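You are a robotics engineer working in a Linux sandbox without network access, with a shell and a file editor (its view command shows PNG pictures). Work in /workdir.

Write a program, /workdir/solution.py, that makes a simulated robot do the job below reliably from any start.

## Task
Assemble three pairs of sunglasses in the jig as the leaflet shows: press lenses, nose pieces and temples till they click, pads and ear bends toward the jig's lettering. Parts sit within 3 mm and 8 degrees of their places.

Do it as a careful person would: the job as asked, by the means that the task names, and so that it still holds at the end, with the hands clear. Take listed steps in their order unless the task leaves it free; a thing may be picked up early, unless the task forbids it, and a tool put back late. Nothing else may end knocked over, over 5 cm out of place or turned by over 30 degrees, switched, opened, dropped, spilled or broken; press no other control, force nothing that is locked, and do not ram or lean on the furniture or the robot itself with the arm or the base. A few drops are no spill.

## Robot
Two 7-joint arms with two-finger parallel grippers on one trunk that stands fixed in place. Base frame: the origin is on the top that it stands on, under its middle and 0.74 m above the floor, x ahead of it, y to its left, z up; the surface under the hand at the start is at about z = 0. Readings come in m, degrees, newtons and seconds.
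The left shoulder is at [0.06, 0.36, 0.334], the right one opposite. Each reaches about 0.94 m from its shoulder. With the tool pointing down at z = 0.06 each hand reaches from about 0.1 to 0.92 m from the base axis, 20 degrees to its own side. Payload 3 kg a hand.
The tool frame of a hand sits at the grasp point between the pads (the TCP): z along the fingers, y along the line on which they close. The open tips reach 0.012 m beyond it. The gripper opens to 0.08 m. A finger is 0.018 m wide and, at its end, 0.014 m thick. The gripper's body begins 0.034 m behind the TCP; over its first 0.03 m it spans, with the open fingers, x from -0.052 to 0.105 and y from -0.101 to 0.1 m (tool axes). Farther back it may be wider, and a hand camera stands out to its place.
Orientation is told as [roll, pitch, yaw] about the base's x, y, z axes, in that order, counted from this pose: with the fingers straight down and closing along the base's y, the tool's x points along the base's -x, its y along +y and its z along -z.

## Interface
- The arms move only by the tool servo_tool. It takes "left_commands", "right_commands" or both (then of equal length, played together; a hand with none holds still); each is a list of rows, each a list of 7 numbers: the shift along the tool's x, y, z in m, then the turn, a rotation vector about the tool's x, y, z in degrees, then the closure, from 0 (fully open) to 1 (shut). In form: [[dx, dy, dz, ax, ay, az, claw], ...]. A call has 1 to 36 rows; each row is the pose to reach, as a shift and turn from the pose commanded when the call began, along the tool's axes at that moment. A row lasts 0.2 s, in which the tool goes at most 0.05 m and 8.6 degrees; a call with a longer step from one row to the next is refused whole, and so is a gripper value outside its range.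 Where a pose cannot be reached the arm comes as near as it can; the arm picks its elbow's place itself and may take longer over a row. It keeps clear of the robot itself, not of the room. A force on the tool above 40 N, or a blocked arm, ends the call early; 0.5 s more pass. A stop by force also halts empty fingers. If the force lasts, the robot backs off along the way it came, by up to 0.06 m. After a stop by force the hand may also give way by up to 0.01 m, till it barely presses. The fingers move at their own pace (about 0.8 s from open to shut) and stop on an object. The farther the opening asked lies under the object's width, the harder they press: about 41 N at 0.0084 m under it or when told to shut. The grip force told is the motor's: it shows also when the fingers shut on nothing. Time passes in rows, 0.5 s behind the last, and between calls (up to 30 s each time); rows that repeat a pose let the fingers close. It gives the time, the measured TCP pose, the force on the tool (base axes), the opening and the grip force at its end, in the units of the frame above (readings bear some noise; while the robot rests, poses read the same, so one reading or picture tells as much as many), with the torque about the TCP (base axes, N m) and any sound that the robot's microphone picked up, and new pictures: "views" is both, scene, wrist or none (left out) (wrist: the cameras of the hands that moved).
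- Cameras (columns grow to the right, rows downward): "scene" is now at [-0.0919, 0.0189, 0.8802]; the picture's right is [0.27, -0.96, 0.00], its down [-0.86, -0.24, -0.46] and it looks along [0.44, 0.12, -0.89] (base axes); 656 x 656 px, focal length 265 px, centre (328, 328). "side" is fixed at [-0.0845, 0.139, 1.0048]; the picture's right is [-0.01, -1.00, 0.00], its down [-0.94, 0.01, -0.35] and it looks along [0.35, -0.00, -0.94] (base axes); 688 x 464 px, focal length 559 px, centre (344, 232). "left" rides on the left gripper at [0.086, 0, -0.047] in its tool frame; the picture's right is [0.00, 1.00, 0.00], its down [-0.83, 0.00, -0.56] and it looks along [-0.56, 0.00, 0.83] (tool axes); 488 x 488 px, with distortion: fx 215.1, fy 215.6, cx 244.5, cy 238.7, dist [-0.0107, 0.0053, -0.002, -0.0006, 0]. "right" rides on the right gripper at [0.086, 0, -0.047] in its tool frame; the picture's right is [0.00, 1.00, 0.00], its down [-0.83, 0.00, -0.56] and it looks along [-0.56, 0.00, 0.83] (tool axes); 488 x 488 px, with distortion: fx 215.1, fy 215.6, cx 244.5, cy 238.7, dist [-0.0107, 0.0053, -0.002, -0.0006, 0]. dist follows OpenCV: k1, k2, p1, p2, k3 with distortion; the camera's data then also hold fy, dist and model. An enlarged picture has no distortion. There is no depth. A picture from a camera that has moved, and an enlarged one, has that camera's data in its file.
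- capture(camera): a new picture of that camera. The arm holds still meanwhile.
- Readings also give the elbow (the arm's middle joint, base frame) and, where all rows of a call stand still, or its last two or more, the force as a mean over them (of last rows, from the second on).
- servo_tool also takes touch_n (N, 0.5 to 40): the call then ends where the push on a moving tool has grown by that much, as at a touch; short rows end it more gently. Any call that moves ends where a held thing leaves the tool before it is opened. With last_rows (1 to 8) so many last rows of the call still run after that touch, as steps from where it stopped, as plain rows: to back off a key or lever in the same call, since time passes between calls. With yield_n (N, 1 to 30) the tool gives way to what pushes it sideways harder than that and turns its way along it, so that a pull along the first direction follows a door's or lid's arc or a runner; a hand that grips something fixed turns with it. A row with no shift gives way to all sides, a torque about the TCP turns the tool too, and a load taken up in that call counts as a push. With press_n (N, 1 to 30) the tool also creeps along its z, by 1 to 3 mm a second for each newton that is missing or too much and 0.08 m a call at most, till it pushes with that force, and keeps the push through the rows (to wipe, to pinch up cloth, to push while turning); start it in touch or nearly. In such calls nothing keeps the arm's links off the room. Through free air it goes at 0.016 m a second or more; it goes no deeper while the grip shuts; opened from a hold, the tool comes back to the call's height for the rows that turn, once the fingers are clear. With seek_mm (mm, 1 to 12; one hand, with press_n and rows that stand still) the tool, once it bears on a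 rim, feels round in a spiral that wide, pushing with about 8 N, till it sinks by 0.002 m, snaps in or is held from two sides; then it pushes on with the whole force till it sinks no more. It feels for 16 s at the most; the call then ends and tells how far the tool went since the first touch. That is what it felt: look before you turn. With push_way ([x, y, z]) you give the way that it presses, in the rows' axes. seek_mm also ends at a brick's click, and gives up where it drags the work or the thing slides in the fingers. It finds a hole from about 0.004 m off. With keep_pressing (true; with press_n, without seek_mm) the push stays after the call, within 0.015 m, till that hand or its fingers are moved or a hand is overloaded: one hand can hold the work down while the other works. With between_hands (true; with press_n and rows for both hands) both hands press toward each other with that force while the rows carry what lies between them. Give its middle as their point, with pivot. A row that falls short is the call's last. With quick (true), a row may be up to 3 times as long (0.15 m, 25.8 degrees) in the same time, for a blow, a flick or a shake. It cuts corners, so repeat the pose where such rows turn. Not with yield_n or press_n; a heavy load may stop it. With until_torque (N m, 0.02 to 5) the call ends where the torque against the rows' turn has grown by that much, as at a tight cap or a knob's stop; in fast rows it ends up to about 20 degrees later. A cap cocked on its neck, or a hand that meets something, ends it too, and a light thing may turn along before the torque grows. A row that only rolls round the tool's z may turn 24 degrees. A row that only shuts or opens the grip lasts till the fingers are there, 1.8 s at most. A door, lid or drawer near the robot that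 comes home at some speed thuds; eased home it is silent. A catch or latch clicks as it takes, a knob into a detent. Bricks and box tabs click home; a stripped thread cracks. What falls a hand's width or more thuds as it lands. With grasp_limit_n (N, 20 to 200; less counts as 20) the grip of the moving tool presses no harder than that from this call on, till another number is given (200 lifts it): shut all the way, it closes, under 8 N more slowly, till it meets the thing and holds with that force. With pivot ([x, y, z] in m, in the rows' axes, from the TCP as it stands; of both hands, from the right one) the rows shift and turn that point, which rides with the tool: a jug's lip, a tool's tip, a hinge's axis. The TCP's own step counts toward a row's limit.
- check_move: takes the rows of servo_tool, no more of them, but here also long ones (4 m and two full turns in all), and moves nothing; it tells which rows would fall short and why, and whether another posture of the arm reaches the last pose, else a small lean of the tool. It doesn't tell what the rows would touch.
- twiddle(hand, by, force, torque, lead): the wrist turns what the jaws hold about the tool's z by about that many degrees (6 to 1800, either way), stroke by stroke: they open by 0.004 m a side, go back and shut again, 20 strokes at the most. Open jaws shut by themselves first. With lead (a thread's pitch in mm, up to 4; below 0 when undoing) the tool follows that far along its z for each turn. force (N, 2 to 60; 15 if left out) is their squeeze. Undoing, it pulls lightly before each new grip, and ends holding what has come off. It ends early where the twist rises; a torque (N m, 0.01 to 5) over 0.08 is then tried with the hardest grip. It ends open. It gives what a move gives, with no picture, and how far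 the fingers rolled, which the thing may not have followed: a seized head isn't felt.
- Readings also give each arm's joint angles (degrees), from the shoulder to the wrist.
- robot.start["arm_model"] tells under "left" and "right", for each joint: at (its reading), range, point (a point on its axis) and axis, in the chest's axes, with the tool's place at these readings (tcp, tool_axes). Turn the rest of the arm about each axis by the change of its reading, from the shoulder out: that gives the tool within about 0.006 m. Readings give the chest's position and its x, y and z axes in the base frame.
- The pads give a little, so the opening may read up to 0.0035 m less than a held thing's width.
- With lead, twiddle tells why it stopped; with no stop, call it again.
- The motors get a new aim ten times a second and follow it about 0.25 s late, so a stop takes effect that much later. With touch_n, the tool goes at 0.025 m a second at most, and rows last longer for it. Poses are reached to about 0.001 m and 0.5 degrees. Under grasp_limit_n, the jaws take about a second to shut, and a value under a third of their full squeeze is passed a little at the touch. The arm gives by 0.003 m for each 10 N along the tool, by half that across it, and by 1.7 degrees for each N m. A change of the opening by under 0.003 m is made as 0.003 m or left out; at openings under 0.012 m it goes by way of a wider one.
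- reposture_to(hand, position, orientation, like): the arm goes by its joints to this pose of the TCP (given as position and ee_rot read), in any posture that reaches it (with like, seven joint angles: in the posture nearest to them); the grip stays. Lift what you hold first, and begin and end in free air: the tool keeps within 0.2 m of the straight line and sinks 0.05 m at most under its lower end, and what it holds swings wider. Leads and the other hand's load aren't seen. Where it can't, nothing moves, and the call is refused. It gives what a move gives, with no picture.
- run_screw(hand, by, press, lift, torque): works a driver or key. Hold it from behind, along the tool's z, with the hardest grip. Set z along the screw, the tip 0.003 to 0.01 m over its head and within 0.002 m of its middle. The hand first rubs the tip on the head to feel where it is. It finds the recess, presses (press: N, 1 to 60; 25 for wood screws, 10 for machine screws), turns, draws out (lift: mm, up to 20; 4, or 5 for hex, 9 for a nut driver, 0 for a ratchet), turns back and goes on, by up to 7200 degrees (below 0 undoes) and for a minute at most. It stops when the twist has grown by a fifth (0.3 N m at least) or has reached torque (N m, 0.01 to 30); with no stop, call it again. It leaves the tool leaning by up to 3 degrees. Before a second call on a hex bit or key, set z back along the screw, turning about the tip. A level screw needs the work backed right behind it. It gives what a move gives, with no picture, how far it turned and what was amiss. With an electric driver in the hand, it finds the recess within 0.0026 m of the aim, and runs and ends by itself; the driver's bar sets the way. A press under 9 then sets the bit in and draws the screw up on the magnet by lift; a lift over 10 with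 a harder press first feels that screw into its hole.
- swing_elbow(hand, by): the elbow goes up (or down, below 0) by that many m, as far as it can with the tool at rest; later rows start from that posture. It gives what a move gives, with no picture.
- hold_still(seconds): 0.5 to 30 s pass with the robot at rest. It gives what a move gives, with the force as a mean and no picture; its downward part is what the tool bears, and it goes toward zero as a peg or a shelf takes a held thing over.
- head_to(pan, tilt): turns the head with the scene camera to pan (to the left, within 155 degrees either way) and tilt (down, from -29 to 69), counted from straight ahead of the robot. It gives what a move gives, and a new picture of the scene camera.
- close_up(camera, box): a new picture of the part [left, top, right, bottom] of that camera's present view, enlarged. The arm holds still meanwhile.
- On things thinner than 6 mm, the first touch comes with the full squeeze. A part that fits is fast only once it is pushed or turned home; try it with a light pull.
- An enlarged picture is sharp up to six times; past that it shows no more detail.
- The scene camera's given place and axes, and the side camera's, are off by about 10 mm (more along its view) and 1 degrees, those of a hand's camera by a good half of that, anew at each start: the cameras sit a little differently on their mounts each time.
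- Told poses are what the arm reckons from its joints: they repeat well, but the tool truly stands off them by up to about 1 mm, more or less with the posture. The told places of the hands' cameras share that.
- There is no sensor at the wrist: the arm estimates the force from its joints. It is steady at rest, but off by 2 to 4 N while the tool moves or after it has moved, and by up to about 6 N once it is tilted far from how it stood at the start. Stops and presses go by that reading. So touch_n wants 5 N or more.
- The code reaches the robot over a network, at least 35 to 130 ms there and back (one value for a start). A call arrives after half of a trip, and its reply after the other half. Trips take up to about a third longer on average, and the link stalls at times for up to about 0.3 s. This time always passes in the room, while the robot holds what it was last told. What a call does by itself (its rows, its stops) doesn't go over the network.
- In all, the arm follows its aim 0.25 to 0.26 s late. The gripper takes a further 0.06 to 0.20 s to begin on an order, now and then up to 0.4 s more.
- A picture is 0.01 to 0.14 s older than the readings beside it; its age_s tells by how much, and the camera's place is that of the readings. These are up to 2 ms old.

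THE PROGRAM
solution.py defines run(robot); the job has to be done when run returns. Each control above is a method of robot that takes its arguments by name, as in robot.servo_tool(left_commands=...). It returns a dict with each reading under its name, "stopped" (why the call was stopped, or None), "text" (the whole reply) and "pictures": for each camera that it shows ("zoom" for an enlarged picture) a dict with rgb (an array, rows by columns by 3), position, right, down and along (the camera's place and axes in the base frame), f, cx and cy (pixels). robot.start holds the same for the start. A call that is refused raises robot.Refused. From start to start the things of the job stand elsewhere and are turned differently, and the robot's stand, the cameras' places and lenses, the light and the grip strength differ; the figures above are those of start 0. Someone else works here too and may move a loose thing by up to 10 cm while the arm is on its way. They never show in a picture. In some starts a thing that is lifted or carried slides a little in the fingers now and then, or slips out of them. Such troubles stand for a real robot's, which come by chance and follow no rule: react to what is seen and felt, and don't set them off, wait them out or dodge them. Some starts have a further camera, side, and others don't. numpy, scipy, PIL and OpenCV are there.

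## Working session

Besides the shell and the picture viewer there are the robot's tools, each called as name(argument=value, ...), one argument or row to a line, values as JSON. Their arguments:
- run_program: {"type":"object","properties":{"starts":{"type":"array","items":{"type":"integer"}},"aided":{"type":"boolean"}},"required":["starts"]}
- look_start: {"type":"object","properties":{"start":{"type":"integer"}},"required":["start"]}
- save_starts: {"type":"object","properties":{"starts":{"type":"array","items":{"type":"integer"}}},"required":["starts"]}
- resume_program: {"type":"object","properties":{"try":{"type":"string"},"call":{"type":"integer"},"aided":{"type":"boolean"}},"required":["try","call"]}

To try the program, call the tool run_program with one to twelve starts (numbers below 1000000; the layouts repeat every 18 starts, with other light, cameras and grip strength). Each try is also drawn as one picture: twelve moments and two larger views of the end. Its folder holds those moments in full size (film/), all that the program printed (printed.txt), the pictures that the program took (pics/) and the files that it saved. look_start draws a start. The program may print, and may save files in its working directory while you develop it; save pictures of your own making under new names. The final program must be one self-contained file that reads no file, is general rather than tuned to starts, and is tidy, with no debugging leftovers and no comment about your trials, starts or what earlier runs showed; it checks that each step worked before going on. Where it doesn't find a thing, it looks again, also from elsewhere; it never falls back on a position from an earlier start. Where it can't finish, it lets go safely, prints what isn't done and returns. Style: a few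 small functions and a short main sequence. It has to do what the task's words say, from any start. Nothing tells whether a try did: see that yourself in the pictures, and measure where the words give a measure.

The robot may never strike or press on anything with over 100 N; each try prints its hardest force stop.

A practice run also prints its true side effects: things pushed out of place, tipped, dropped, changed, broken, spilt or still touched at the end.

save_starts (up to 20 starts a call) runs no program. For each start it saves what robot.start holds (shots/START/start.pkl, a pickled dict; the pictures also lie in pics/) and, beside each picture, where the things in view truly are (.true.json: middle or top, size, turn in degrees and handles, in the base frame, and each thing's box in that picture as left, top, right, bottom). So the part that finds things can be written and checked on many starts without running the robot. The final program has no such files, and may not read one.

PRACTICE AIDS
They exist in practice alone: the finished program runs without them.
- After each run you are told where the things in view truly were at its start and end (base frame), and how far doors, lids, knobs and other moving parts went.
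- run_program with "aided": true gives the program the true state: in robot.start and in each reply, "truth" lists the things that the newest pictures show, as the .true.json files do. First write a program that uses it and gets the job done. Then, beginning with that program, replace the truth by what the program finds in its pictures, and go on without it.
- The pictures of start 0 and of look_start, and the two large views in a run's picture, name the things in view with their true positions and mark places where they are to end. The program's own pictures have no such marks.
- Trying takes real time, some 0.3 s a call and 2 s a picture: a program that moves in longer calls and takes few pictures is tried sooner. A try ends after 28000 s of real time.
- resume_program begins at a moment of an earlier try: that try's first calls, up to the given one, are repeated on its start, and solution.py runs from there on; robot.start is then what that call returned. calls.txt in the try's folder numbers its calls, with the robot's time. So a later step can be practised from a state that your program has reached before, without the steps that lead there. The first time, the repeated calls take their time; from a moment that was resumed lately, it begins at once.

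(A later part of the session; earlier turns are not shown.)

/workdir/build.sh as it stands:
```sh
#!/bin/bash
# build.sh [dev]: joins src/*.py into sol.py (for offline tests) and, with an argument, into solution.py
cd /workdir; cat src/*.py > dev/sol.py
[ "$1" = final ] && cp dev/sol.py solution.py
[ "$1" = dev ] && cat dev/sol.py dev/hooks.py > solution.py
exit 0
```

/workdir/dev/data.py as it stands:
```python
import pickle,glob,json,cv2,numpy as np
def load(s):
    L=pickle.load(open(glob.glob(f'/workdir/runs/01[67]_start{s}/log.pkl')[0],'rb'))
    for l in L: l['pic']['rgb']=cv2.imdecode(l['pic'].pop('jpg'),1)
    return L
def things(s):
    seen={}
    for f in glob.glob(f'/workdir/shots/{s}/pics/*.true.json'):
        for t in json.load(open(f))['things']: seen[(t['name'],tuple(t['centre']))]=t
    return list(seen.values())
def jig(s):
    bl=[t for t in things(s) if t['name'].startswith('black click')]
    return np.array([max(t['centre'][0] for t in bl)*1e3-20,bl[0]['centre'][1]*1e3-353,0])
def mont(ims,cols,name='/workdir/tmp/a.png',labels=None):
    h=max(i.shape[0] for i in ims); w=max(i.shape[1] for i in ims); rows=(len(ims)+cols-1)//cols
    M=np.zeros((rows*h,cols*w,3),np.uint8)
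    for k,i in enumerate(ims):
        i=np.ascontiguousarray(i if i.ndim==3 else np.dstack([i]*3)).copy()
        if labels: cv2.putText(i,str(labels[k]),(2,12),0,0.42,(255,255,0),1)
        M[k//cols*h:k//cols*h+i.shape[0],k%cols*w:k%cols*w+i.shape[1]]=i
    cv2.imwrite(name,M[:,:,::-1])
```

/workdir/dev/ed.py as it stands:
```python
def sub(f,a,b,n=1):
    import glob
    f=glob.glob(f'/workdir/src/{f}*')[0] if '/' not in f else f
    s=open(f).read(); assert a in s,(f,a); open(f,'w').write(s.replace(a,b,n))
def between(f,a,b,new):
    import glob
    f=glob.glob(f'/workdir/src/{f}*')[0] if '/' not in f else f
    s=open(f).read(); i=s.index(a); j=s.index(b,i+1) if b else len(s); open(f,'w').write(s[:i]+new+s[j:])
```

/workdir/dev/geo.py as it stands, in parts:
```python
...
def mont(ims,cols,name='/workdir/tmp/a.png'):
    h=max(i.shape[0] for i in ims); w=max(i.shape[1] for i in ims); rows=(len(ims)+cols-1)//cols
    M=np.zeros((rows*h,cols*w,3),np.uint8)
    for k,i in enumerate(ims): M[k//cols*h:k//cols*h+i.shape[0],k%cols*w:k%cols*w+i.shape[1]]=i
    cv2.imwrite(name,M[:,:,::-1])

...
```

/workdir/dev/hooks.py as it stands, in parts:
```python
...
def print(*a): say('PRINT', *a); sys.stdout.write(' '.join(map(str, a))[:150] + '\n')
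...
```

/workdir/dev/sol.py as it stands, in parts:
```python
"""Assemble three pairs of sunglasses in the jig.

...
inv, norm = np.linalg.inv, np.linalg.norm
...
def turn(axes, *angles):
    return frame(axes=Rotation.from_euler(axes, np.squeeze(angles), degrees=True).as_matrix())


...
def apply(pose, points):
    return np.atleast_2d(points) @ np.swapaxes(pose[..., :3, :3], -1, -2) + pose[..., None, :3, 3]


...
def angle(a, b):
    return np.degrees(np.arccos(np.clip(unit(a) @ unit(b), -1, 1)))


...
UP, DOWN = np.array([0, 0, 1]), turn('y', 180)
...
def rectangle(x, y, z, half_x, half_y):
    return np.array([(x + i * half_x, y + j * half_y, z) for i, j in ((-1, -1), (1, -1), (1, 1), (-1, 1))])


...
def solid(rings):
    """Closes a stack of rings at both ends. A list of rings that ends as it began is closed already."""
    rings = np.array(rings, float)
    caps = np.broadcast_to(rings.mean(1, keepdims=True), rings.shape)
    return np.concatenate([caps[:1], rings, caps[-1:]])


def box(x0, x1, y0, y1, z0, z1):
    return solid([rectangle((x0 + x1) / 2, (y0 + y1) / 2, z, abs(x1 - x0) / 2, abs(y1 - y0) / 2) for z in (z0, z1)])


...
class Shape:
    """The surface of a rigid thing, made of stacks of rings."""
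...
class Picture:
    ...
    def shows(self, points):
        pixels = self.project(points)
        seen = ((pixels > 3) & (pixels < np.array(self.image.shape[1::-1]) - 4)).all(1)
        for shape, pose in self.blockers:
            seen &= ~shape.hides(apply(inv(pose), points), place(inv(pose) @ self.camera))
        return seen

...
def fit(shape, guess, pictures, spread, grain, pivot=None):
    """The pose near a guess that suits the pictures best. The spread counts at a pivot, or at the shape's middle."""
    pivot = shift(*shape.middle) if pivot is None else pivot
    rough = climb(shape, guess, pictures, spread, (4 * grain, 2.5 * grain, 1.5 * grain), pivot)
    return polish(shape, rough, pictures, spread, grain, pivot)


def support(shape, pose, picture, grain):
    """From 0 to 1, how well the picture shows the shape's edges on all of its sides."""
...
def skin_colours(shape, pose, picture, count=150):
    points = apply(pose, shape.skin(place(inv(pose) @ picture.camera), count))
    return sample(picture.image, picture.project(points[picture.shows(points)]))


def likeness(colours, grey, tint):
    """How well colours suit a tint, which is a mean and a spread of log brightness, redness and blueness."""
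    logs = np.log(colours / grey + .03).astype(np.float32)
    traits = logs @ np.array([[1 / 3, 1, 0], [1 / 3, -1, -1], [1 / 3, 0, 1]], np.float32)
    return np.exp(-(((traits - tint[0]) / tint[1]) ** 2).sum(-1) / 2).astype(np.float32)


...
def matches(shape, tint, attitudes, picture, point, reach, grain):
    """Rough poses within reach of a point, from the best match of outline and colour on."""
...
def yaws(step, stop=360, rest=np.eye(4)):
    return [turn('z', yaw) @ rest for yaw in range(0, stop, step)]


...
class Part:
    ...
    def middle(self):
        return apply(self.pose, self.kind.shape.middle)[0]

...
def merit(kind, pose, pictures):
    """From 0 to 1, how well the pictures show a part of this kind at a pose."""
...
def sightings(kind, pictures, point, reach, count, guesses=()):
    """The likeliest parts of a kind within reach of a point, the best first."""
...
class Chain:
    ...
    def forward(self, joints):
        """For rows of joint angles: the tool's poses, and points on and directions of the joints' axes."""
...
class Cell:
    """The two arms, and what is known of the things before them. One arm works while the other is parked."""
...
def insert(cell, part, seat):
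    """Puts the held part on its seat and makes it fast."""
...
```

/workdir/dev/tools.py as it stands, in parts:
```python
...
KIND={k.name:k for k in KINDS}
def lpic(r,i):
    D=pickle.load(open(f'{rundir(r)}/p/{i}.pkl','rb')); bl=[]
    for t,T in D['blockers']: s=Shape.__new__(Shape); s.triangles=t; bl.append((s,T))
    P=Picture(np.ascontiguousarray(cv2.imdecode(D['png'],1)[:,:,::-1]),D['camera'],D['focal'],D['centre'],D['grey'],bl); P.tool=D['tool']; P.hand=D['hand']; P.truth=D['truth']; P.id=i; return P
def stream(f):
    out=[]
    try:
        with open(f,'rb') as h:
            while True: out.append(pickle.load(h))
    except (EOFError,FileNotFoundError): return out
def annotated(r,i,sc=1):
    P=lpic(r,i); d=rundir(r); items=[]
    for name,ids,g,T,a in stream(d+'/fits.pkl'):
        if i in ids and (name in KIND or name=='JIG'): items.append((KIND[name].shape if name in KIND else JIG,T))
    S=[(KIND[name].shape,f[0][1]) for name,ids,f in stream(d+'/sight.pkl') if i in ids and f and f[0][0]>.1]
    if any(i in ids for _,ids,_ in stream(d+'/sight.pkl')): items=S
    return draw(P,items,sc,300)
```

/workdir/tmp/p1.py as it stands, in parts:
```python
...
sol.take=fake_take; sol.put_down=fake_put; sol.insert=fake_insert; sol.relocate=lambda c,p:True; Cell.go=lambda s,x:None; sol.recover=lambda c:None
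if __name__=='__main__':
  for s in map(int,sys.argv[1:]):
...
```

View /workdir/tmp/a.png

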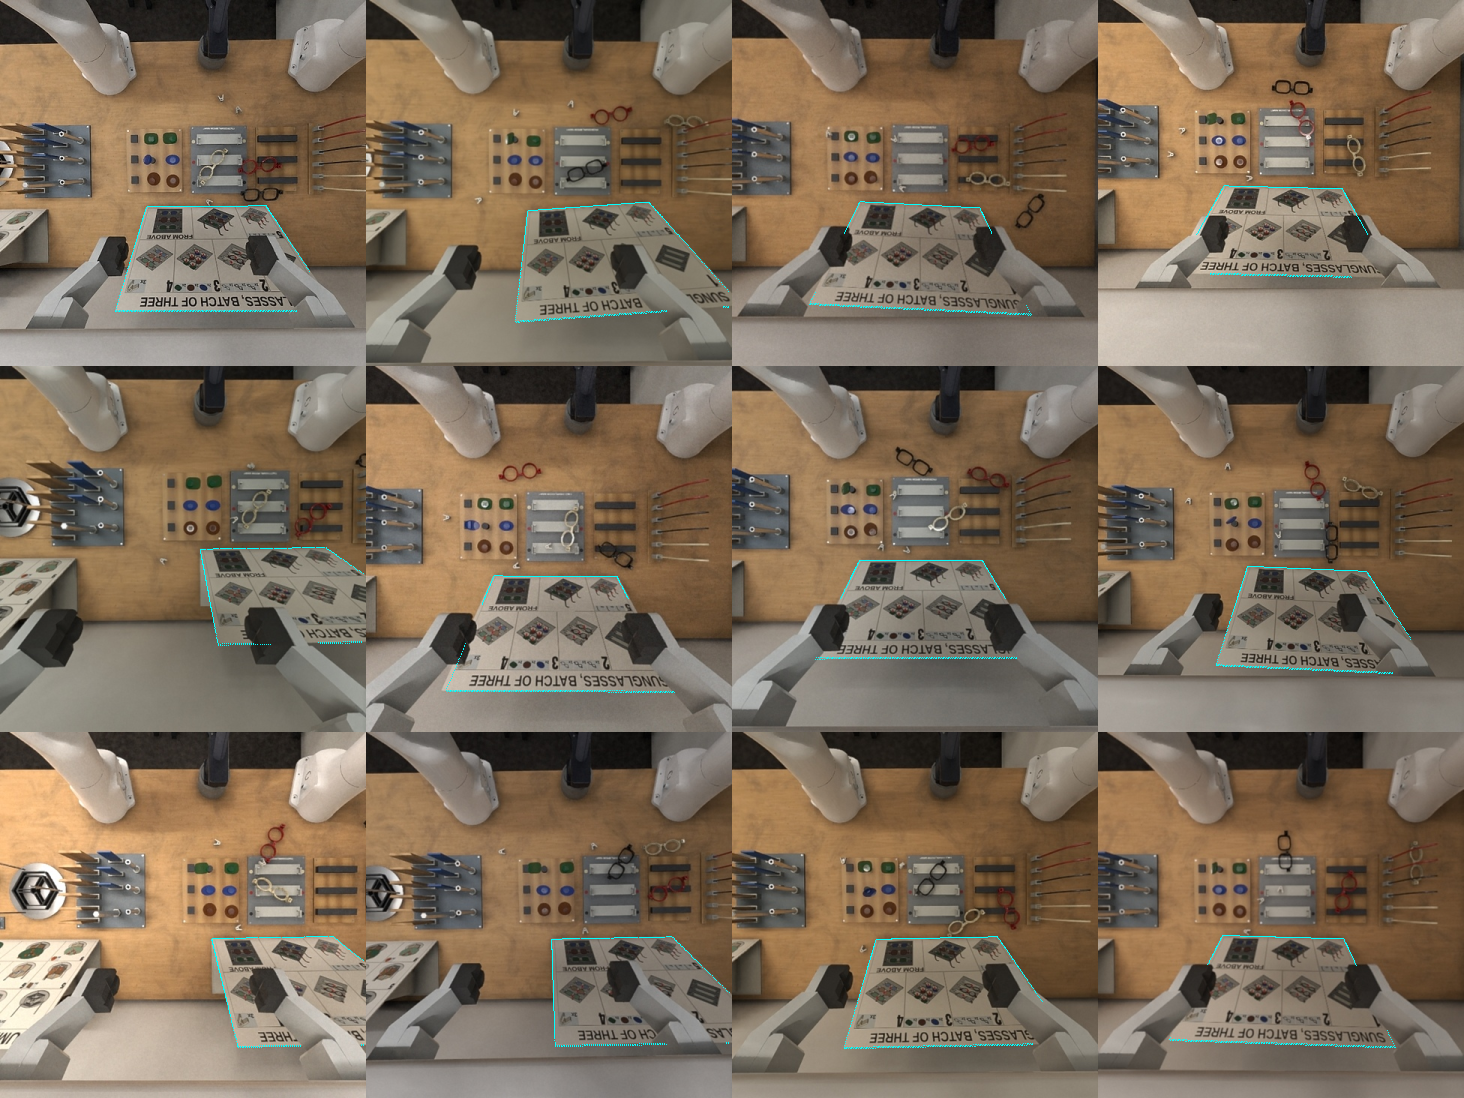

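```bash
cd /workdir && cat > tmp/e.py <<'E'
import sys; sys.path.insert(0,'/workdir/dev')
from ed import *
between('20',"LEAFLET = ","SURROUNDINGS = ","""SHEET = Shape(solid([rectangle(0, 0, 0, 1, 210), rectangle(150, 0, 260, 1, 210)]))
LEAFLET = Shape(solid([rectangle(85, 0, 0, 88, 215), rectangle(160, 0, 265, 13, 215)]))
""")
between('20',"SURROUNDINGS = ",None,"""SURROUNDINGS = Shape(box(-140, 130, -700, -445, 0, 8), box(-115, 115, -700, -465, 0, 170),
                     box(130, 370, -900, -500, 0, 275), box(365, 366, -700, 610, 0, 400),
                     box(-700, 365, 610, 611, 0, 1000))

""")
E
python tmp/e.py; ./build.sh; cat > tmp/l.py <<'E'
import sys; sys.path.insert(0,'/workdir/dev')
from tools import *
c=Cell(type('R',(),dict(start=pickle.load(open('runs/022_start27/start.pkl','rb')))))
print(c.arms[0].chain.forward(np.array([[62,-36,1,151,6,82,18.]]))[1])
E
python tmp/l.py; for s in 27 29 31 33 34; do echo == $s; grep 'sight \(blue\|green\)' runs/022_start$s/log.txt | cut -c16-190; done
```

```text
[[[ 60.   359.8  334.1 ]
  [ 60.   359.8  334.1 ]
  [-27.22 523.77 589.8 ]
  [  2.8  464.21 638.3 ]
  [178.61 124.11 550.68]
  [178.61 124.11 550.68]
  [195.38  73.03 422.99]]]
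== 27
   sight blue lens [20] 0.16 0.16 0.14 [ -73.6 -297.5   12.1][-27.9  -0.6  48.7] TRUE d[-72.1 -56.8 -12.4] tilt 0
   sight blue lens [25] 0.89 0.88 0.88 0.88 0.88 0.87 0.87 0.87 0.87 0.86 [  -2.3 -241.5   23. ][-2.8 -3.8  2.4] TRUE d[-0.7 -0.8 -1.5] tilt 0
   sight green lens [25] 0.73 0.72 0.71 0.71 0.70 0.70 0.70 0.61 0.55 0.53 [ -66.  -155.9   19.9][0.7 0.1 1.6] TRUE d[-0.5  0.7 -4.6] tilt 0
== 29
   sight blue lens [24] 0.92 0.91 0.91 0.91 0.90 0.63 0.63 0.62 0.16 0.15 [   0.9 -159.    20.2][ 4.8 -5.5  0.5] TRUE d[ 1.1  0.8 -3.4] tilt 0
   sight blue lens [25, 26] 0.15 0.15 0.12 0.11 0.11 0.09 [  -6.6 -232.7    4.5][ 8.1 -1.6 11.8] TRUE d[  3.5   7.1 -17.1] tilt 56
   sight blue lens [27, 28] 0.14 0.13 0.13 [  -6.1 -236.5    4. ][-1.8  2.4  7.6] TRUE d[  4.    3.4 -17.6] tilt 56
   sight blue lens [29, 30] 0.14 0.14 0.13 0.10 0.10 0.09 [  -5.8 -235.8    4.2][ 7.9 -0.3 10.8] TRUE d[  4.3   4.  -17.4] tilt 56
   sight green lens [24] 0.83 0.83 0.83 0.82 0.80 0.80 0.80 0.79 0.79 0.31 [ -66.2 -238.6   19.2][3.9 2.5 5.2] TRUE d[-0.1  0.3 -4.5] tilt 0
   sight blue lens [31] 0.11 0.11 [  65.1 -293.4    0.7][-42.2  -5.5 139.7] TRUE d[ 75.1 -53.7 -21. ] tilt 56
   sight blue lens [36] 0.16 0.14 0.11 0.07 0.05 0.05 [ 169.6 -127.7   20.8][-79.6  37.5  90.7] TRUE d[169.5  32.   -3. ] tilt 0
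   sight blue lens [38] 0.12 [-81.3  89.6  26.3][ 11.5 -62.3  76. ] TRUE d[-80.8 249.3   2.5] tilt 0
   sight blue lens [53] 0.21 0.20 0.17 0.15 0.15 0.14 0.14 0.13 0.13 0.11 [  -4.5 -548.5   20.7][-9.5 47.6 -4.4] TRUE d[   5.5 -308.6   -1. ] tilt 56
   sight blue lens [54] 0.12 0.11 0.10 0.08 0.06 [  64.9 -466.9   -4.4][61.4 17.3 81.3] TRUE d[  75.  -227.1  -26.2] tilt 56
== 31
   sight blue lens [24] 0.92 0.92 0.92 0.91 0.91 0.84 0.83 0.83 0.81 0.45 [   2.6 -166.    21.5][-5.5  7.1  3.9] TRUE d[-0.2  1.  -1.6] tilt 0
   sight green lens [24] 0.82 0.82 0.81 0.80 0.80 0.65 0.65 0.64 0.63 0.61 [ -73.8 -158.8   16.2][0.2 5.5 0. ] TRUE d[-1.6  1.1 -7. ] tilt 0
== 33
   sight blue lens [26] 0.90 0.89 0.89 0.89 0.89 0.89 0.89 0.89 0.89 0.89 [   5.5 -153.8   18.5][15.3 -8.6 -1.9] TRUE d[ 1.6  1.6 -5. ] tilt 0
   sight green lens [26] 0.79 0.79 0.78 0.78 0.78 0.71 0.70 0.70 0.69 0.44 [ -73.7 -153.3   17.7][1.1 1.2 3.8] TRUE d[ 0.5  2.2 -5.9] tilt 0
   sight green lens [50, 51] 0.58 0.58 0.57 0.56 0.29 0.19 [ -75.7 -263.8   16.4][12.7  1.  -2.3] TRUE d[ 0.6  0.6 -0.2] tilt 13
   sight blue lens [52, 53] 0.61 0.61 0.61 0.61 0.60 0.18 [   0.9 -235.    22.6][-0.9  1.8 -0.7] TRUE d[ 0.2  0.5 -0.9] tilt 0
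   sight blue lens [58, 59] 0.69 0.69 0.68 0.68 0.68 0.67 [   4.5 -154.4   22.3][-0.3 -2.4 -3. ] TRUE d[ 0.7  1.2 -1.3] tilt 0
   sight green lens [60, 61] 0.48 0.47 0.47 0.47 0.46 0.16 [ -74.3 -154.4   22.6][-0.3 -1.4  2.9] TRUE d[-0.1  1.1 -0.9] tilt 0
== 34
   sight blue lens [21] 0.16 0.16 0.14 [  -4.5 -293.5    7.4][-31.3  -5.9  45. ] TRUE d[-13.9 -70.7 -14.8] tilt 55
   sight blue lens [26] 0.92 0.92 0.91 0.91 0.91 0.51 0.18 0.15 0.15 0.10 [   1.1 -159.    21. ][ 5.2 -8.9  0.5] TRUE d[ 0.9  0.6 -2.2] tilt 0
   sight blue lens [27, 28] 0.14 0.14 0.13 0.10 0.09 0.09 [   1.2 -225.8   11.8][ 14.1 -38.7 157.2] TRUE d[ -7.9  -3.1 -10.4] tilt 55
   sight green lens [26] 0.82 0.81 0.81 0.81 0.80 0.80 0.79 0.79 0.78 0.26 [ -75.4 -236.7   20. ][4.7 2.  2.9] TRUE d[ 0.3  0.1 -3.1] tilt 0
   sight blue lens [29] 0.13 0.12 [  69.4 -291.8    9.6][-42.   -9.4 143. ] TRUE d[ 60.  -69.4 -12.6] tilt 55
```

```bash
cd /workdir && cat > tmp/l.py <<'E'
import sys; sys.path.insert(0,'/workdir/dev')
from tools import *
ims=[];lab=[]
for s,ids in ((29,(24,25,26)),(34,(26,27,28)),(27,(25,)),(31,(24,)),(33,(26,50,51,60))):
    for i in ids: ims.append(annotated(f'022_start{s}',i,.75)); lab.append(f'{s}:{i}')
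mont(ims,4,labels=lab)
for s in (27,31,33):
    P=lpic(f'022_start{s}',26); print([ (t['name'],t['centre'],t['tilt']) for t in P.truth if 'green' in t['name']])
E
python tmp/l.py
```

```text
[('square green lens', [0.249, -0.237, 0.024], 0), ('square green lens', [0.241, -0.329, 0.02], 36)]
[('square green lens', [0.293, 0.06, 0.024], 0), ('square green lens', [0.292, -0.039, 0.018], 17)]
[('square green lens', [0.291, -0.036, 0.024], 0), ('square green lens', [0.289, -0.145, 0.017], 13)]
```

View /workdir/tmp/a.png

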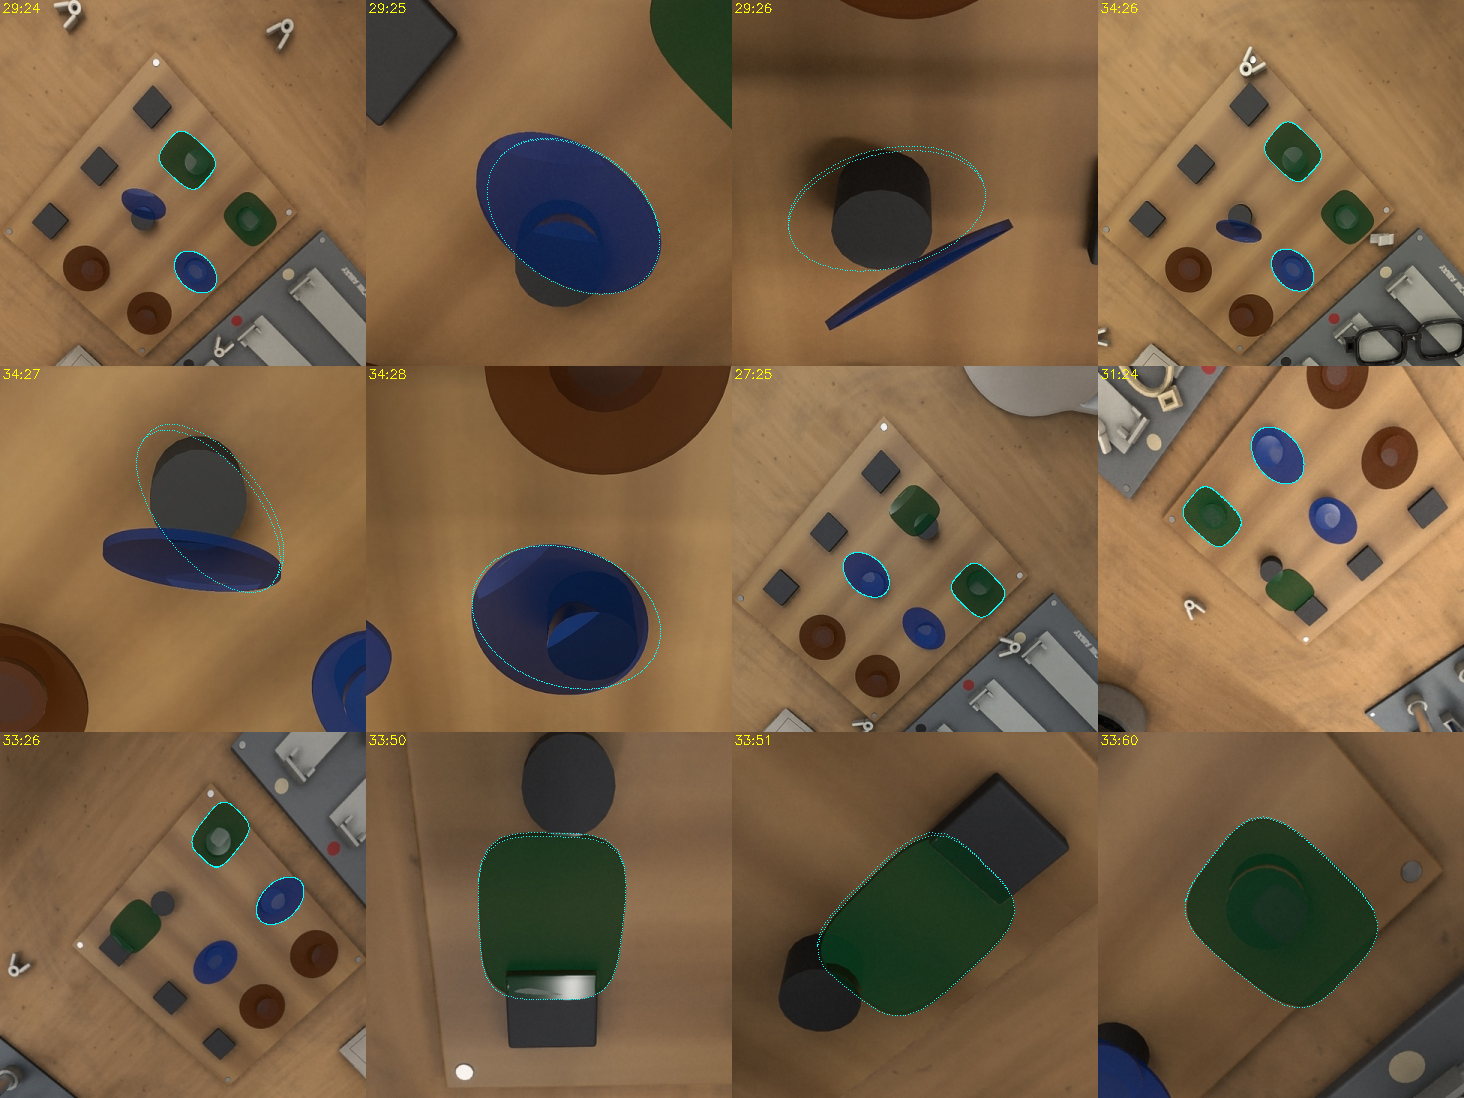

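```bash
cd /workdir && cat > tmp/e.py <<'E'
import sys; sys.path.insert(0,'/workdir/dev')
from ed import *
between('40',"    leans = [np.eye(4)]","    twins = ","""    flat = yaws(180 if half_x == half_y else 30, 180)
    attitudes = [flat] + [[turn('yz', tilt, way + aside) @ turn('z', -way - aside) @ yaw
                           for tilt, aside, yaw in product((30, 55), (-30, 0, 30), flat)] for way in range(0, 360, 90)]
""")
between('40',"def sightings",None,'''def sightings(kind, pictures, point, reach, count, guesses=()):
    """The likeliest parts of a kind within reach of a point, the best first."""
    shape, seeds, found = kind.shape, [(pose, pictures) for pose in guesses], []
    for picture, attitudes in product(pictures, kind.attitudes):
        rough = matches(shape, kind.tint, attitudes, picture, np.r_[point[:2], 14], reach, 4 * kind.grain)
        views = sorted(pictures, key=lambda other: other is not picture)
        seeds += [(pose, views) for pose in rough[:count + 6] if picture.shows(apply(pose, shape.middle))[0]][:count]
    for pose, views in seeds:
        if likeness(skin_colours(shape, pose, views[0]), views[0].grey, kind.tint).sum() > 10:
            pose = fit(shape, pose, views, (2, 2, 2, 15, 15, 8, 7), max(kind.grain, .35))
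            found.append(Part(kind, pose, merit(kind, pose, pictures)))
    return sorted(found, key=lambda part: -part.merit)

''')
E
python tmp/e.py; ./build.sh; cat > tmp/i.py <<'E'
import sys; sys.path.insert(0,'/workdir/dev')
from tools import *
key=sys.argv[1]
def true(P,part):
    k=part.kind.name.replace(' front',' sunglass').replace(' temple',' click')
    T=[t for t in P.truth or [] if k in t['name']]
    if not T: return ''
    t=min(T,key=lambda t:norm(np.array(t['centre'])*1e3-part.middle())); return 'd%s tilt %s/%.0f'%((part.middle()-np.array(t['centre'])*1e3).round(1),t['tilt'],angle(part.pose[:3,2],UP))
if __name__=='__main__':
  for d in sorted(glob.glob('runs/022*')):
    for name,ids,f in stream(d+'/sight.pkl'):
        if key in name and len(ids)==2 and f:
            kind=KIND[name]; P=[lpic(d,i) for i in ids]; t=time.time(); mid=apply(f[0][1],kind.shape.middle)[0]
            F=sightings(kind,P,mid,20,1 if kind.attitudes else 0,[f[0][1]] if f[0][0]>.2 or not kind.attitudes else [])
            if not F: print(d,name,ids,'none'); continue
            p=F[0]; comp=[(support(kind.shape,p.pose,q,max(.35,kind.grain)),likeness(skin_colours(kind.shape,p.pose,q),q.grey,kind.tint).mean()) for q in P]
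            print(d[-2:],name,ids,'%.2f->%.2f'%(f[0][0],p.merit),np.round(comp,2).ravel(),true(P[1],p),'%.1fs'%(time.time()-t))
E
python tmp/i.py lens
```

```text
18 blue lens [37, 38] 0.78->0.77 [0.84 0.78 0.91 0.78] d[-0.2  0.1 -0.2] tilt 44/44 1.8s
18 green lens [39, 40] 0.67->0.66 [0.87 0.68 0.71 0.78] d[ 0.3 -0.1  0.3] tilt 0/0 1.8s
18 brown lens [41, 42] 0.80->0.81 [0.94 0.79 0.89 0.68] d[0.9 0.2 0.5] tilt 0/1 1.7s
18 green lens [43, 44] 0.71->0.71 [0.89 0.73 0.78 0.7 ] d[ 0.3 -0.1 -0. ] tilt 0/1 1.9s
18 brown lens [45, 46] 0.84->0.83 [0.97 0.81 0.93 0.68] d[ 0.3 -0.2  0.6] tilt 0/1 1.7s
18 blue lens [47, 48] 0.81->0.81 [0.95 0.76 0.89 0.74] d[ 0.5 -0.5  0.4] tilt 0/1 1.9s
19 green lens [24, 25] 0.25->0.64 [0.88 0.6  0.77 0.55] d[ 0.8 -0.5 -0.7] tilt 44/44 1.8s
19 green lens [26, 27] 0.63->0.62 [0.8  0.64 0.75 0.65] d[ 0.1 -0.7  0.4] tilt 44/45 1.7s
19 green lens [47, 48] 0.63->0.63 [0.8  0.65 0.75 0.65] d[-0.1 -0.8  0.2] tilt 44/45 1.7s
19 blue lens [51, 52] 0.81->0.81 [0.92 0.79 0.9  0.79] d[ 0.  -0.4  0.4] tilt 0/0 1.7s
19 brown lens [53, 54] 0.75->0.74 [0.96 0.8  0.91 0.45] d[ 0.4 -0.   0.8] tilt 0/0 1.5s
19 green lens [55, 56] 0.67->0.68 [0.75 0.72 0.86 0.66] d[-0.4 -0.4  0.3] tilt 0/1 1.7s
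19 brown lens [57, 58] 0.71->0.70 [0.92 0.72 0.87 0.45] d[ 0.2 -0.6  0.4] tilt 0/0 1.5s
19 blue lens [59, 60] 0.83->0.83 [0.95 0.75 0.93 0.74] d[ 0.1 -0.3  0.9] tilt 0/0 1.8s
24 brown lens [48, 49] 0.69->0.70 [0.88 0.65 0.86 0.61] d[0.8 0.2 0.8] tilt 0/1 1.6s
24 blue lens [50, 51] 0.78->0.77 [0.91 0.76 0.9  0.68] d[ 1.  -0.1  0.7] tilt 0/2 1.8s
24 green lens [52, 53] 0.69->0.69 [0.91 0.75 0.78 0.55] d[0.8 0.1 0.2] tilt 0/2 1.9s
24 brown lens [54, 55] 0.70->0.70 [0.88 0.68 0.81 0.68] d[1.  0.2 0.9] tilt 0/1 1.5s
24 blue lens [56, 57] 0.76->0.76 [0.93 0.79 0.87 0.62] d[0.5 0.1 0.5] tilt 0/1 1.8s
24 green lens [58, 59] 0.69->0.69 [0.9  0.61 0.82 0.65] d[ 0.9 -0.5  0.8] tilt 0/1 1.8s
26 blue lens [48, 49] 0.78->0.78 [0.9  0.77 0.9  0.72] d[ 0.4 -0.8  0.5] tilt 16/16 1.7s
26 brown lens [50, 51] 0.72->0.72 [0.89 0.82 0.73 0.7 ] d[ 0.3 -0.1  1. ] tilt 0/1 1.5s
26 green lens [52, 53] 0.56->0.57 [0.62 0.72 0.76 0.64] d[-0.4  0.7  0.8] tilt 0/1 1.7s
26 brown lens [54, 55] 0.67->0.69 [0.89 0.7  0.75 0.64] d[-0.6  0.2  0.9] tilt 0/2 1.6s
26 blue lens [56, 57] 0.61->0.61 [0.79 0.75 0.6  0.73] d[-0.5 -0.2  0.2] tilt 0/1 1.9s
26 green lens [58, 59] 0.61->0.62 [0.74 0.68 0.71 0.74] d[-0.5  0.1  0.7] tilt 0/1 2.0s
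29 blue lens [25, 26] 0.15->0.54 [0.83 0.72 0.64 0.31] d[-0.5 -0.1  0.9] tilt 56/55 1.2s
29 blue lens [27, 28] 0.14->0.57 [0.63 0.43 0.83 0.72] d[-0.6 -0.2  0.6] tilt 56/55 1.4s
29 blue lens [29, 30] 0.14->0.43 [0.83 0.64 0.34 0.27] d[-0.6 -0.2  1.1] tilt 56/55 1.3s
33 green lens [50, 51] 0.58->0.59 [0.82 0.73 0.7  0.44] d[ 0.6  0.6 -0.2] tilt 13/13 2.1s
33 blue lens [52, 53] 0.61->0.62 [0.71 0.74 0.73 0.7 ] d[ 0.2  0.5 -0.9] tilt 0/2 2.1s
33 brown lens [54, 55] 0.59->0.59 [0.75 0.79 0.72 0.49] d[ 0.9  0.8 -0.9] tilt 0/1 1.7s
33 brown lens [56, 57] 0.64->0.65 [0.92 0.82 0.51 0.82] d[ 0.   0.1 -0.4] tilt 0/3 1.8s
33 blue lens [58, 59] 0.69->0.68 [0.86 0.64 0.71 0.86] d[ 0.7  1.2 -1.3] tilt 0/3 2.1s
33 green lens [60, 61] 0.48->0.48 [0.75 0.57 0.46 0.64] d[ 0.   1.  -0.9] tilt 0/1 2.1s
34 blue lens [27, 28] 0.14->0.60 [0.87 0.54 0.86 0.42] d[ 0.6 -0.5  0.3] tilt 55/54 1.9s
35 green lens [25, 26] 0.59->0.58 [0.8  0.57 0.72 0.62] d[ 0.2 -0.5 -0.5] tilt 44/45 2.0s
35 green lens [41, 42] 0.60->0.60 [0.73 0.62 0.77 0.66] d[ 0.5 -0.1 -1.2] tilt 44/44 2.0s
35 brown lens [43, 44] 0.66->0.66 [0.89 0.72 0.63 0.73] d[-0.4 -0.1 -1.4] tilt 0/0 1.7s
35 blue lens [45, 46] 0.78->0.78 [0.9  0.8  0.83 0.75] d[-0.4 -0.8  0. ] tilt 0/1 1.8s
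35 green lens [47, 48] 0.58->0.59 [0.67 0.61 0.82 0.62] d[ 0.   0.4 -0.7] tilt 0/1 1.7s
35 brown lens [49, 50] 0.75->0.75 [0.94 0.74 0.86 0.65] d[-0.1 -0.  -1.1] tilt 0/1 1.7s
35 blue lens [51, 52] 0.75->0.75 [0.9  0.73 0.8  0.78] d[ 0.3 -0.1 -0.6] tilt 0/1 1.9s
```

```bash
cd /workdir && python tmp/i.py temple | cut -c1-110; python tmp/i.py nose | cut -c1-110;  python tmp/i.py front | cut -c1-110
```

```text
18 cream temple [61, 62] 0.05->0.06 [0.14 0.09 0.14 0.25] d[-38.1  -4.7   1.9] tilt 3/60 0.2s
18 black temple [63, 64] 0.35->0.28 [0.5  0.49 0.41 0.21] d[ 0.5 -0.5 -1.1] tilt 3/3 0.2s
18 black temple [65, 66] 0.37->0.35 [0.6  0.31 0.55 0.44] d[ 0.9 -0.6 -0.4] tilt 3/4 0.2s
18 cream temple [67, 68] 0.36->0.37 [0.58 0.35 0.79 0.27] d[ 0.7 -0.4 -0.2] tilt 3/4 0.2s
19 cream temple [67, 68] 0.53->0.52 [0.74 0.63 0.69 0.47] d[-39.6  -0.9   1. ] tilt 3/4 0.2s
19 black temple [69, 70] 0.23->0.22 [0.2  0.32 0.57 0.35] d[ 0.3 -1.3  0.9] tilt 3/4 0.2s
19 cream temple [71, 72] 0.27->0.24 [0.43 0.6  0.31 0.27] d[ 2.4 -0.3 -0.2] tilt 3/2 0.2s
19 black temple [73, 74] 0.26->0.29 [0.58 0.24 0.5  0.33] d[ 0.7 -1.3 -0.6] tilt 3/4 0.2s
24 black temple [68, 69] 0.29->0.28 [0.64 0.12 0.65 0.2 ] d[-0.6 -1.2  0.2] tilt 3/4 0.2s
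24 cream temple [70, 71] 0.12->0.26 [0.52 0.25 0.47 0.32] d[ 0.6 -0.   3.6] tilt 3/5 0.2s
24 cream temple [72, 73] 0.30->0.30 [0.52 0.22 0.57 0.36] d[-40.4   0.    0.4] tilt 3/3 0.2s
24 black temple [74, 75] 0.16->0.16 [0.36 0.24 0.31 0.23] d[-2.2  0.4  2.5] tilt 3/4 0.2s
26 cream temple [70, 71] 0.31->0.32 [0.66 0.26 0.64 0.22] d[ 0.1 -0.6  0.4] tilt 3/4 0.2s
26 cream temple [72, 73] 0.06->0.17 [0.62 0.21 0.14 0.28] d[-40.1  -5.3   2.5] tilt 3/9 0.2s
26 black temple [74, 75] 0.27->0.27 [0.46 0.42 0.48 0.23] d[-0.1 -0.6 -1. ] tilt 3/3 0.2s
26 black temple [76, 77] 0.23->0.25 [0.4  0.3  0.47 0.37] d[-1.  -1.  -0.8] tilt 3/3 0.2s
33 cream temple [72, 73] 0.36->0.36 [0.6  0.82 0.39 0.21] d[-40.1  -0.7  -0.5] tilt 3/2 0.2s
33 black temple [74, 75] 0.17->0.17 [0.39 0.24 0.34 0.24] d[-1.7 -0.1  1.8] tilt 3/4 0.2s
33 black temple [76, 77] 0.36->0.33 [0.74 0.19 0.73 0.26] d[ 0.1 -1.2  0.1] tilt 3/4 0.2s
33 cream temple [78, 79] 0.26->0.19 [0.17 0.29 0.63 0.21] d[-0.  -1.6  5.1] tilt 3/8 0.2s
35 black temple [63, 64] 0.22->0.20 [0.41 0.34 0.38 0.18] d[-1.5 -0.9 -1.3] tilt 3/3 0.2s
35 cream temple [65, 66] 0.24->0.21 [0.37 0.25 0.45 0.3 ] d[-0.6 -0.4  2.5] tilt 3/5 0.2s
35 cream temple [67, 68] 0.19->0.07 [0.26 0.14 0.09 0.16] d[-40.2  -6.9  -1.3] tilt 3/11 0.2s
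35 black temple [69, 70] 0.22->0.23 [0.45 0.41 0.46 0.16] d[-0.8 -0.9 -1.7] tilt 3/3 0.2s
18 nose piece [27, 28] 0.06->0.06 [0.16 0.53 0.02 0.  ] d[ 389.5 -259.7   -5.2] tilt 0/10 0.4s
18 nose piece [31, 32] 0.07->0.09 [0.18 0.41 0.14 0.22] d[148.5 -82.7   3. ] tilt 0/28 0.7s
18 nose piece [49, 50] 0.35->0.36 [0.62 0.52 0.37 0.53] d[ 318.4 -104.2   -0. ] tilt 0/1 0.9s
18 nose piece [53, 54] 0.37->0.37 [0.54 0.3  0.57 0.55] d[ 0.9 -0.3 -0.3] tilt 0/1 0.9s
18 nose piece [55, 56] 0.38->0.38 [0.59 0.58 0.5  0.38] d[ 0.8 -0.4  0.2] tilt 0/1 0.8s
19 nose piece [45, 46] 0.47->0.47 [0.63 0.64 0.64 0.47] d[ 0.2 -0.2  0.7] tilt 0/0 0.8s
19 nose piece [49, 50] 0.45->0.45 [0.65 0.39 0.59 0.67] d[-0.1 -0.4  0.6] tilt 0/1 0.8s
19 nose piece [61, 62] 0.48->0.48 [0.68 0.46 0.65 0.62] d[-30.5 190.3   0.1] tilt 0/1 0.9s
24 nose piece [23, 24] 0.09->0.09 [0.11 0.55 0.12 0.58] d[-121.1 -407.4   12.2] tilt 90/66 0.6s
24 nose piece [30, 31] 0.06->0.05 [0.04 0.71 0.1  0.48] d[-19.7 148.    7. ] tilt 0/2 0.7s
24 nose piece [46, 47] 0.50->0.49 [0.66 0.72 0.61 0.47] d[1.5 0.1 0.5] tilt 0/0 0.8s
24 nose piece [60, 61] 0.50->0.50 [0.64 0.63 0.61 0.66] d[175.6 -58.8   6.5] tilt 90/1 0.9s
24 nose piece [62, 63] 0.30->0.31 [0.35 0.6  0.5  0.49] d[ 0.1  1.1 -0.3] tilt 90/90 0.8s
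26 nose piece [33, 34] 0.07->0.10 [0.17 0.51 0.15 0.28] d[-76.9 -46.6  -6.4] tilt 0/16 0.6s
26 nose piece [35, 36] 0.07->0.15 [0.36 0.33 0.18 0.31] d[-129.3  -48.7   -3.3] tilt 0/74 0.6s
26 nose piece [46, 47] 0.38->0.40 [0.58 0.64 0.44 0.54] d[-164.5 -237.     0.5] tilt 0/13 0.8s
26 nose piece [60, 61] 0.38->0.38 [0.59 0.64 0.47 0.41] d[-0.6 -0.4  0. ] tilt 0/1 0.8s
26 nose piece [64, 65] 0.34->0.28 [0.51 0.66 0.23 0.38] d[ 0.7 -1.4 -0.4] tilt 0/19 0.9s
27 nose piece [29, 30] 0.07->0.08 [0.11 0.5  0.12 0.42] d[ 65.3 -77.6   7.7] tilt 0/80 0.7s
27 nose piece [33, 34] 0.15->0.14 [0.2  0.34 0.34 0.23] d[59.2 20.1 -1.8] tilt 0/91 0.7s
27 nose piece [35, 36] 0.11->0.16 [0.2  0.22 0.32 0.54] d[49.5 20.2 12.1] tilt 0/86 0.7s
29 nose piece [34, 35] 0.09->0.09 [0.12 0.55 0.15 0.32] d[-30.9   9.2   2.9] tilt 0/3 0.7s
31 nose piece [28, 29] 0.10->0.07 [0.11 0.17 0.16 0.32] d[81.3 49.4 -7.7] tilt 21/12 0.5s
33 nose piece [21, 22] 0.30->0.31 [0.59 0.84 0.14 0.3 ] d[-1.  -0.  -0.2] tilt 0/18 0.8s
33 nose piece [34, 35] 0.11->0.08 [0.1  0.68 0.17 0.28] d[-133.9   23.4    7.4] tilt 0/14 0.7s
33 nose piece [48, 49] 0.32->0.32 [0.59 0.83 0.18 0.3 ] d[-0.8 -2.  -1.7] tilt 0/18 0.9s
33 nose piece [62, 63] 0.36->0.35 [0.51 0.49 0.48 0.5 ] d[0.7 1.1 0.1] tilt 0/3 0.8s
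33 nose piece [64, 65] 0.44->0.40 [0.42 0.48 0.6  0.73] d[-290.9   35.9    1.2] tilt 0/14 0.9s
34 nose piece [32, 33] 0.46->0.45 [0.54 0.56 0.57 0.79] d[ 15.5 198.4  -3.8] tilt 0/91 0.8s
34 nose piece [34, 35] 0.10->0.16 [0.21 0.36 0.26 0.52] d[ 95.  244.8   1.9] tilt 0/80 0.7s
35 nose piece [28, 29] 0.08->0.06 [0.16 0.57 0.03 0.  ]  0.4s
35 nose piece [53, 54] 0.32->0.40 [0.56 0.37 0.58 0.63] d[ 0.5 -0.1 -0.5] tilt 180/1 0.9s
35 nose piece [55, 56] 0.42->0.43 [0.59 0.4  0.66 0.5 ] d[ 37.1 -65.1  -5.8] tilt 0/0 0.9s
35 nose piece [57, 58] 0.35->0.35 [0.49 0.59 0.39 0.68] d[ 0.4  0.2 -0.2] tilt 0/13 0.9s
18 cream front [51, 52] 0.53->0.52 [0.62 0.61 0.68 0.67] d[ 0.8 -0.7  0. ] tilt 0/0 1.4s
18 red front [57, 58] 0.46->0.45 [0.61 0.48 0.69 0.42] d[0.4 0.1 0.5] tilt 21/20 1.4s
18 black front [59, 60] 0.44->0.44 [0.62 0.58 0.61 0.48] d[0.6 0.4 0.2] tilt 12/12 1.4s
19 black front [37, 38] 0.39->0.41 [0.61 0.55 0.5  0.55] d[ 0.7 -0.2 -0.1] tilt 11/11 1.4s
19 cream front [40, 41] 0.15->0.14 [0.2  0.34 0.28 0.29] d[ -1.8 -65.4   1.2] tilt 10/13 1.1s
19 black front [63, 64] 0.41->0.41 [0.61 0.46 0.51 0.59] d[1.2 0.1 0. ] tilt 11/11 1.3s
19 red front [65, 66] 0.46->0.45 [0.64 0.44 0.68 0.49] d[0.6 0.1 0.6] tilt 0/0 1.4s
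19 cream front [75, 76] 0.51->0.51 [0.69 0.68 0.68 0.44] d[0.3 0.2 1.6] tilt 10/9 1.4s
24 red front [37, 38] 0.11->0.46 [0.64 0.54 0.65 0.48] d[ 0.1 -0.2  1. ] tilt 0/0 1.2s
24 red front [42, 43] 0.13->0.13 [0.28 0.18 0.31 0.22] d[-14.   55.8  -2.3] tilt 0/5 1.2s
24 cream front [64, 65] 0.55->0.55 [0.62 0.75 0.65 0.75] d[-0.6  0.6  1.1] tilt 0/0 1.4s
24 red front [66, 67] 0.42->0.42 [0.63 0.49 0.58 0.46] d[-1.3  0.4  1. ] tilt 0/1 1.4s
24 black front [76, 77] 0.38->0.38 [0.58 0.54 0.56 0.33] d[-0.7  0.1 -0.1] tilt 0/0 1.2s
26 red front [30, 31] 0.37->0.37 [0.51 0.49 0.62 0.38] d[-0.1  0.5  0.4] tilt 0/1 1.2s
26 black front [41, 42] 0.10->0.11 [0.2  0.29 0.2  0.25] d[-37.5 -53.3  -1.8] tilt 18/12 1.0s
26 red front [62, 63] 0.48->0.48 [0.67 0.47 0.68 0.51] d[-0.7  0.2 -0.3] tilt 0/1 1.3s
26 cream front [66, 67] 0.57->0.56 [0.66 0.71 0.68 0.66] d[0.  0.2 0.5] tilt 10/10 1.2s
26 black front [68, 69] 0.42->0.42 [0.56 0.55 0.62 0.48] d[-0.3  0.3 -0.1] tilt 18/18 1.3s
29 black front [39, 40] 0.13->0.14 [0.26 0.26 0.25 0.32] d[-64.1   5.8  -4. ] tilt 15/29 1.0s
33 black front [32, 33] 0.13->0.11 [0.22 0.32 0.17 0.29] d[ 54.1 -37.8   4.7] tilt 9/8 1.1s
33 cream front [38, 39] 0.12->0.13 [0.26 0.36 0.25 0.21] d[  2.6 -63.8   2.9] tilt 0/9 1.1s
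33 red front [42, 43] 0.11->0.12 [0.28 0.18 0.26 0.22] d[ 13.8 -62.3   2.3] tilt 0/3 1.1s
33 red front [46, 47] 0.47->0.46 [0.68 0.49 0.65 0.48] d[ 0.2 -0.3  0.7] tilt 0/0 1.3s
33 black front [66, 67] 0.40->0.41 [0.62 0.39 0.59 0.51] d[ 0.   0.6 -0.3] tilt 9/9 1.2s
33 cream front [68, 69] 0.46->0.46 [0.65 0.42 0.66 0.56] d[ 0.3 -0.2  0.3] tilt 0/0 1.2s
33 red front [70, 71] 0.44->0.42 [0.64 0.43 0.6  0.5 ] d[ 0.2 -0.3  0.7] tilt 0/0 1.2s
34 red front [42, 43] 0.14->0.12 [0.25 0.23 0.26 0.23] d[-64.1  -4.1  -3.8] tilt 0/7 1.1s
35 black front [59, 60] 0.44->0.42 [0.55 0.64 0.58 0.5 ] d[ 0.4  0.5 -0.4] tilt 7/7 1.2s
35 red front [61, 62] 0.42->0.41 [0.64 0.37 0.63 0.52] d[-0.7  0.4 -0.5] tilt 0/1 1.2s
```

```bash
cd /workdir && cat > tmp/l.py <<'E'
import sys; sys.path.insert(0,'/workdir/dev')
from tools import *
ims=[];lab=[]
for s,ids in ((18,(61,62,63,64,67,68)),(26,(70,71,72,73)),(35,(67,68))):
    for i in ids: ims.append(annotated(f'022_start{s}',i,.75)); lab.append(f'{s}:{i}')
mont(ims,4,labels=lab)
E
python tmp/l.py
```

```text
(no output)
```

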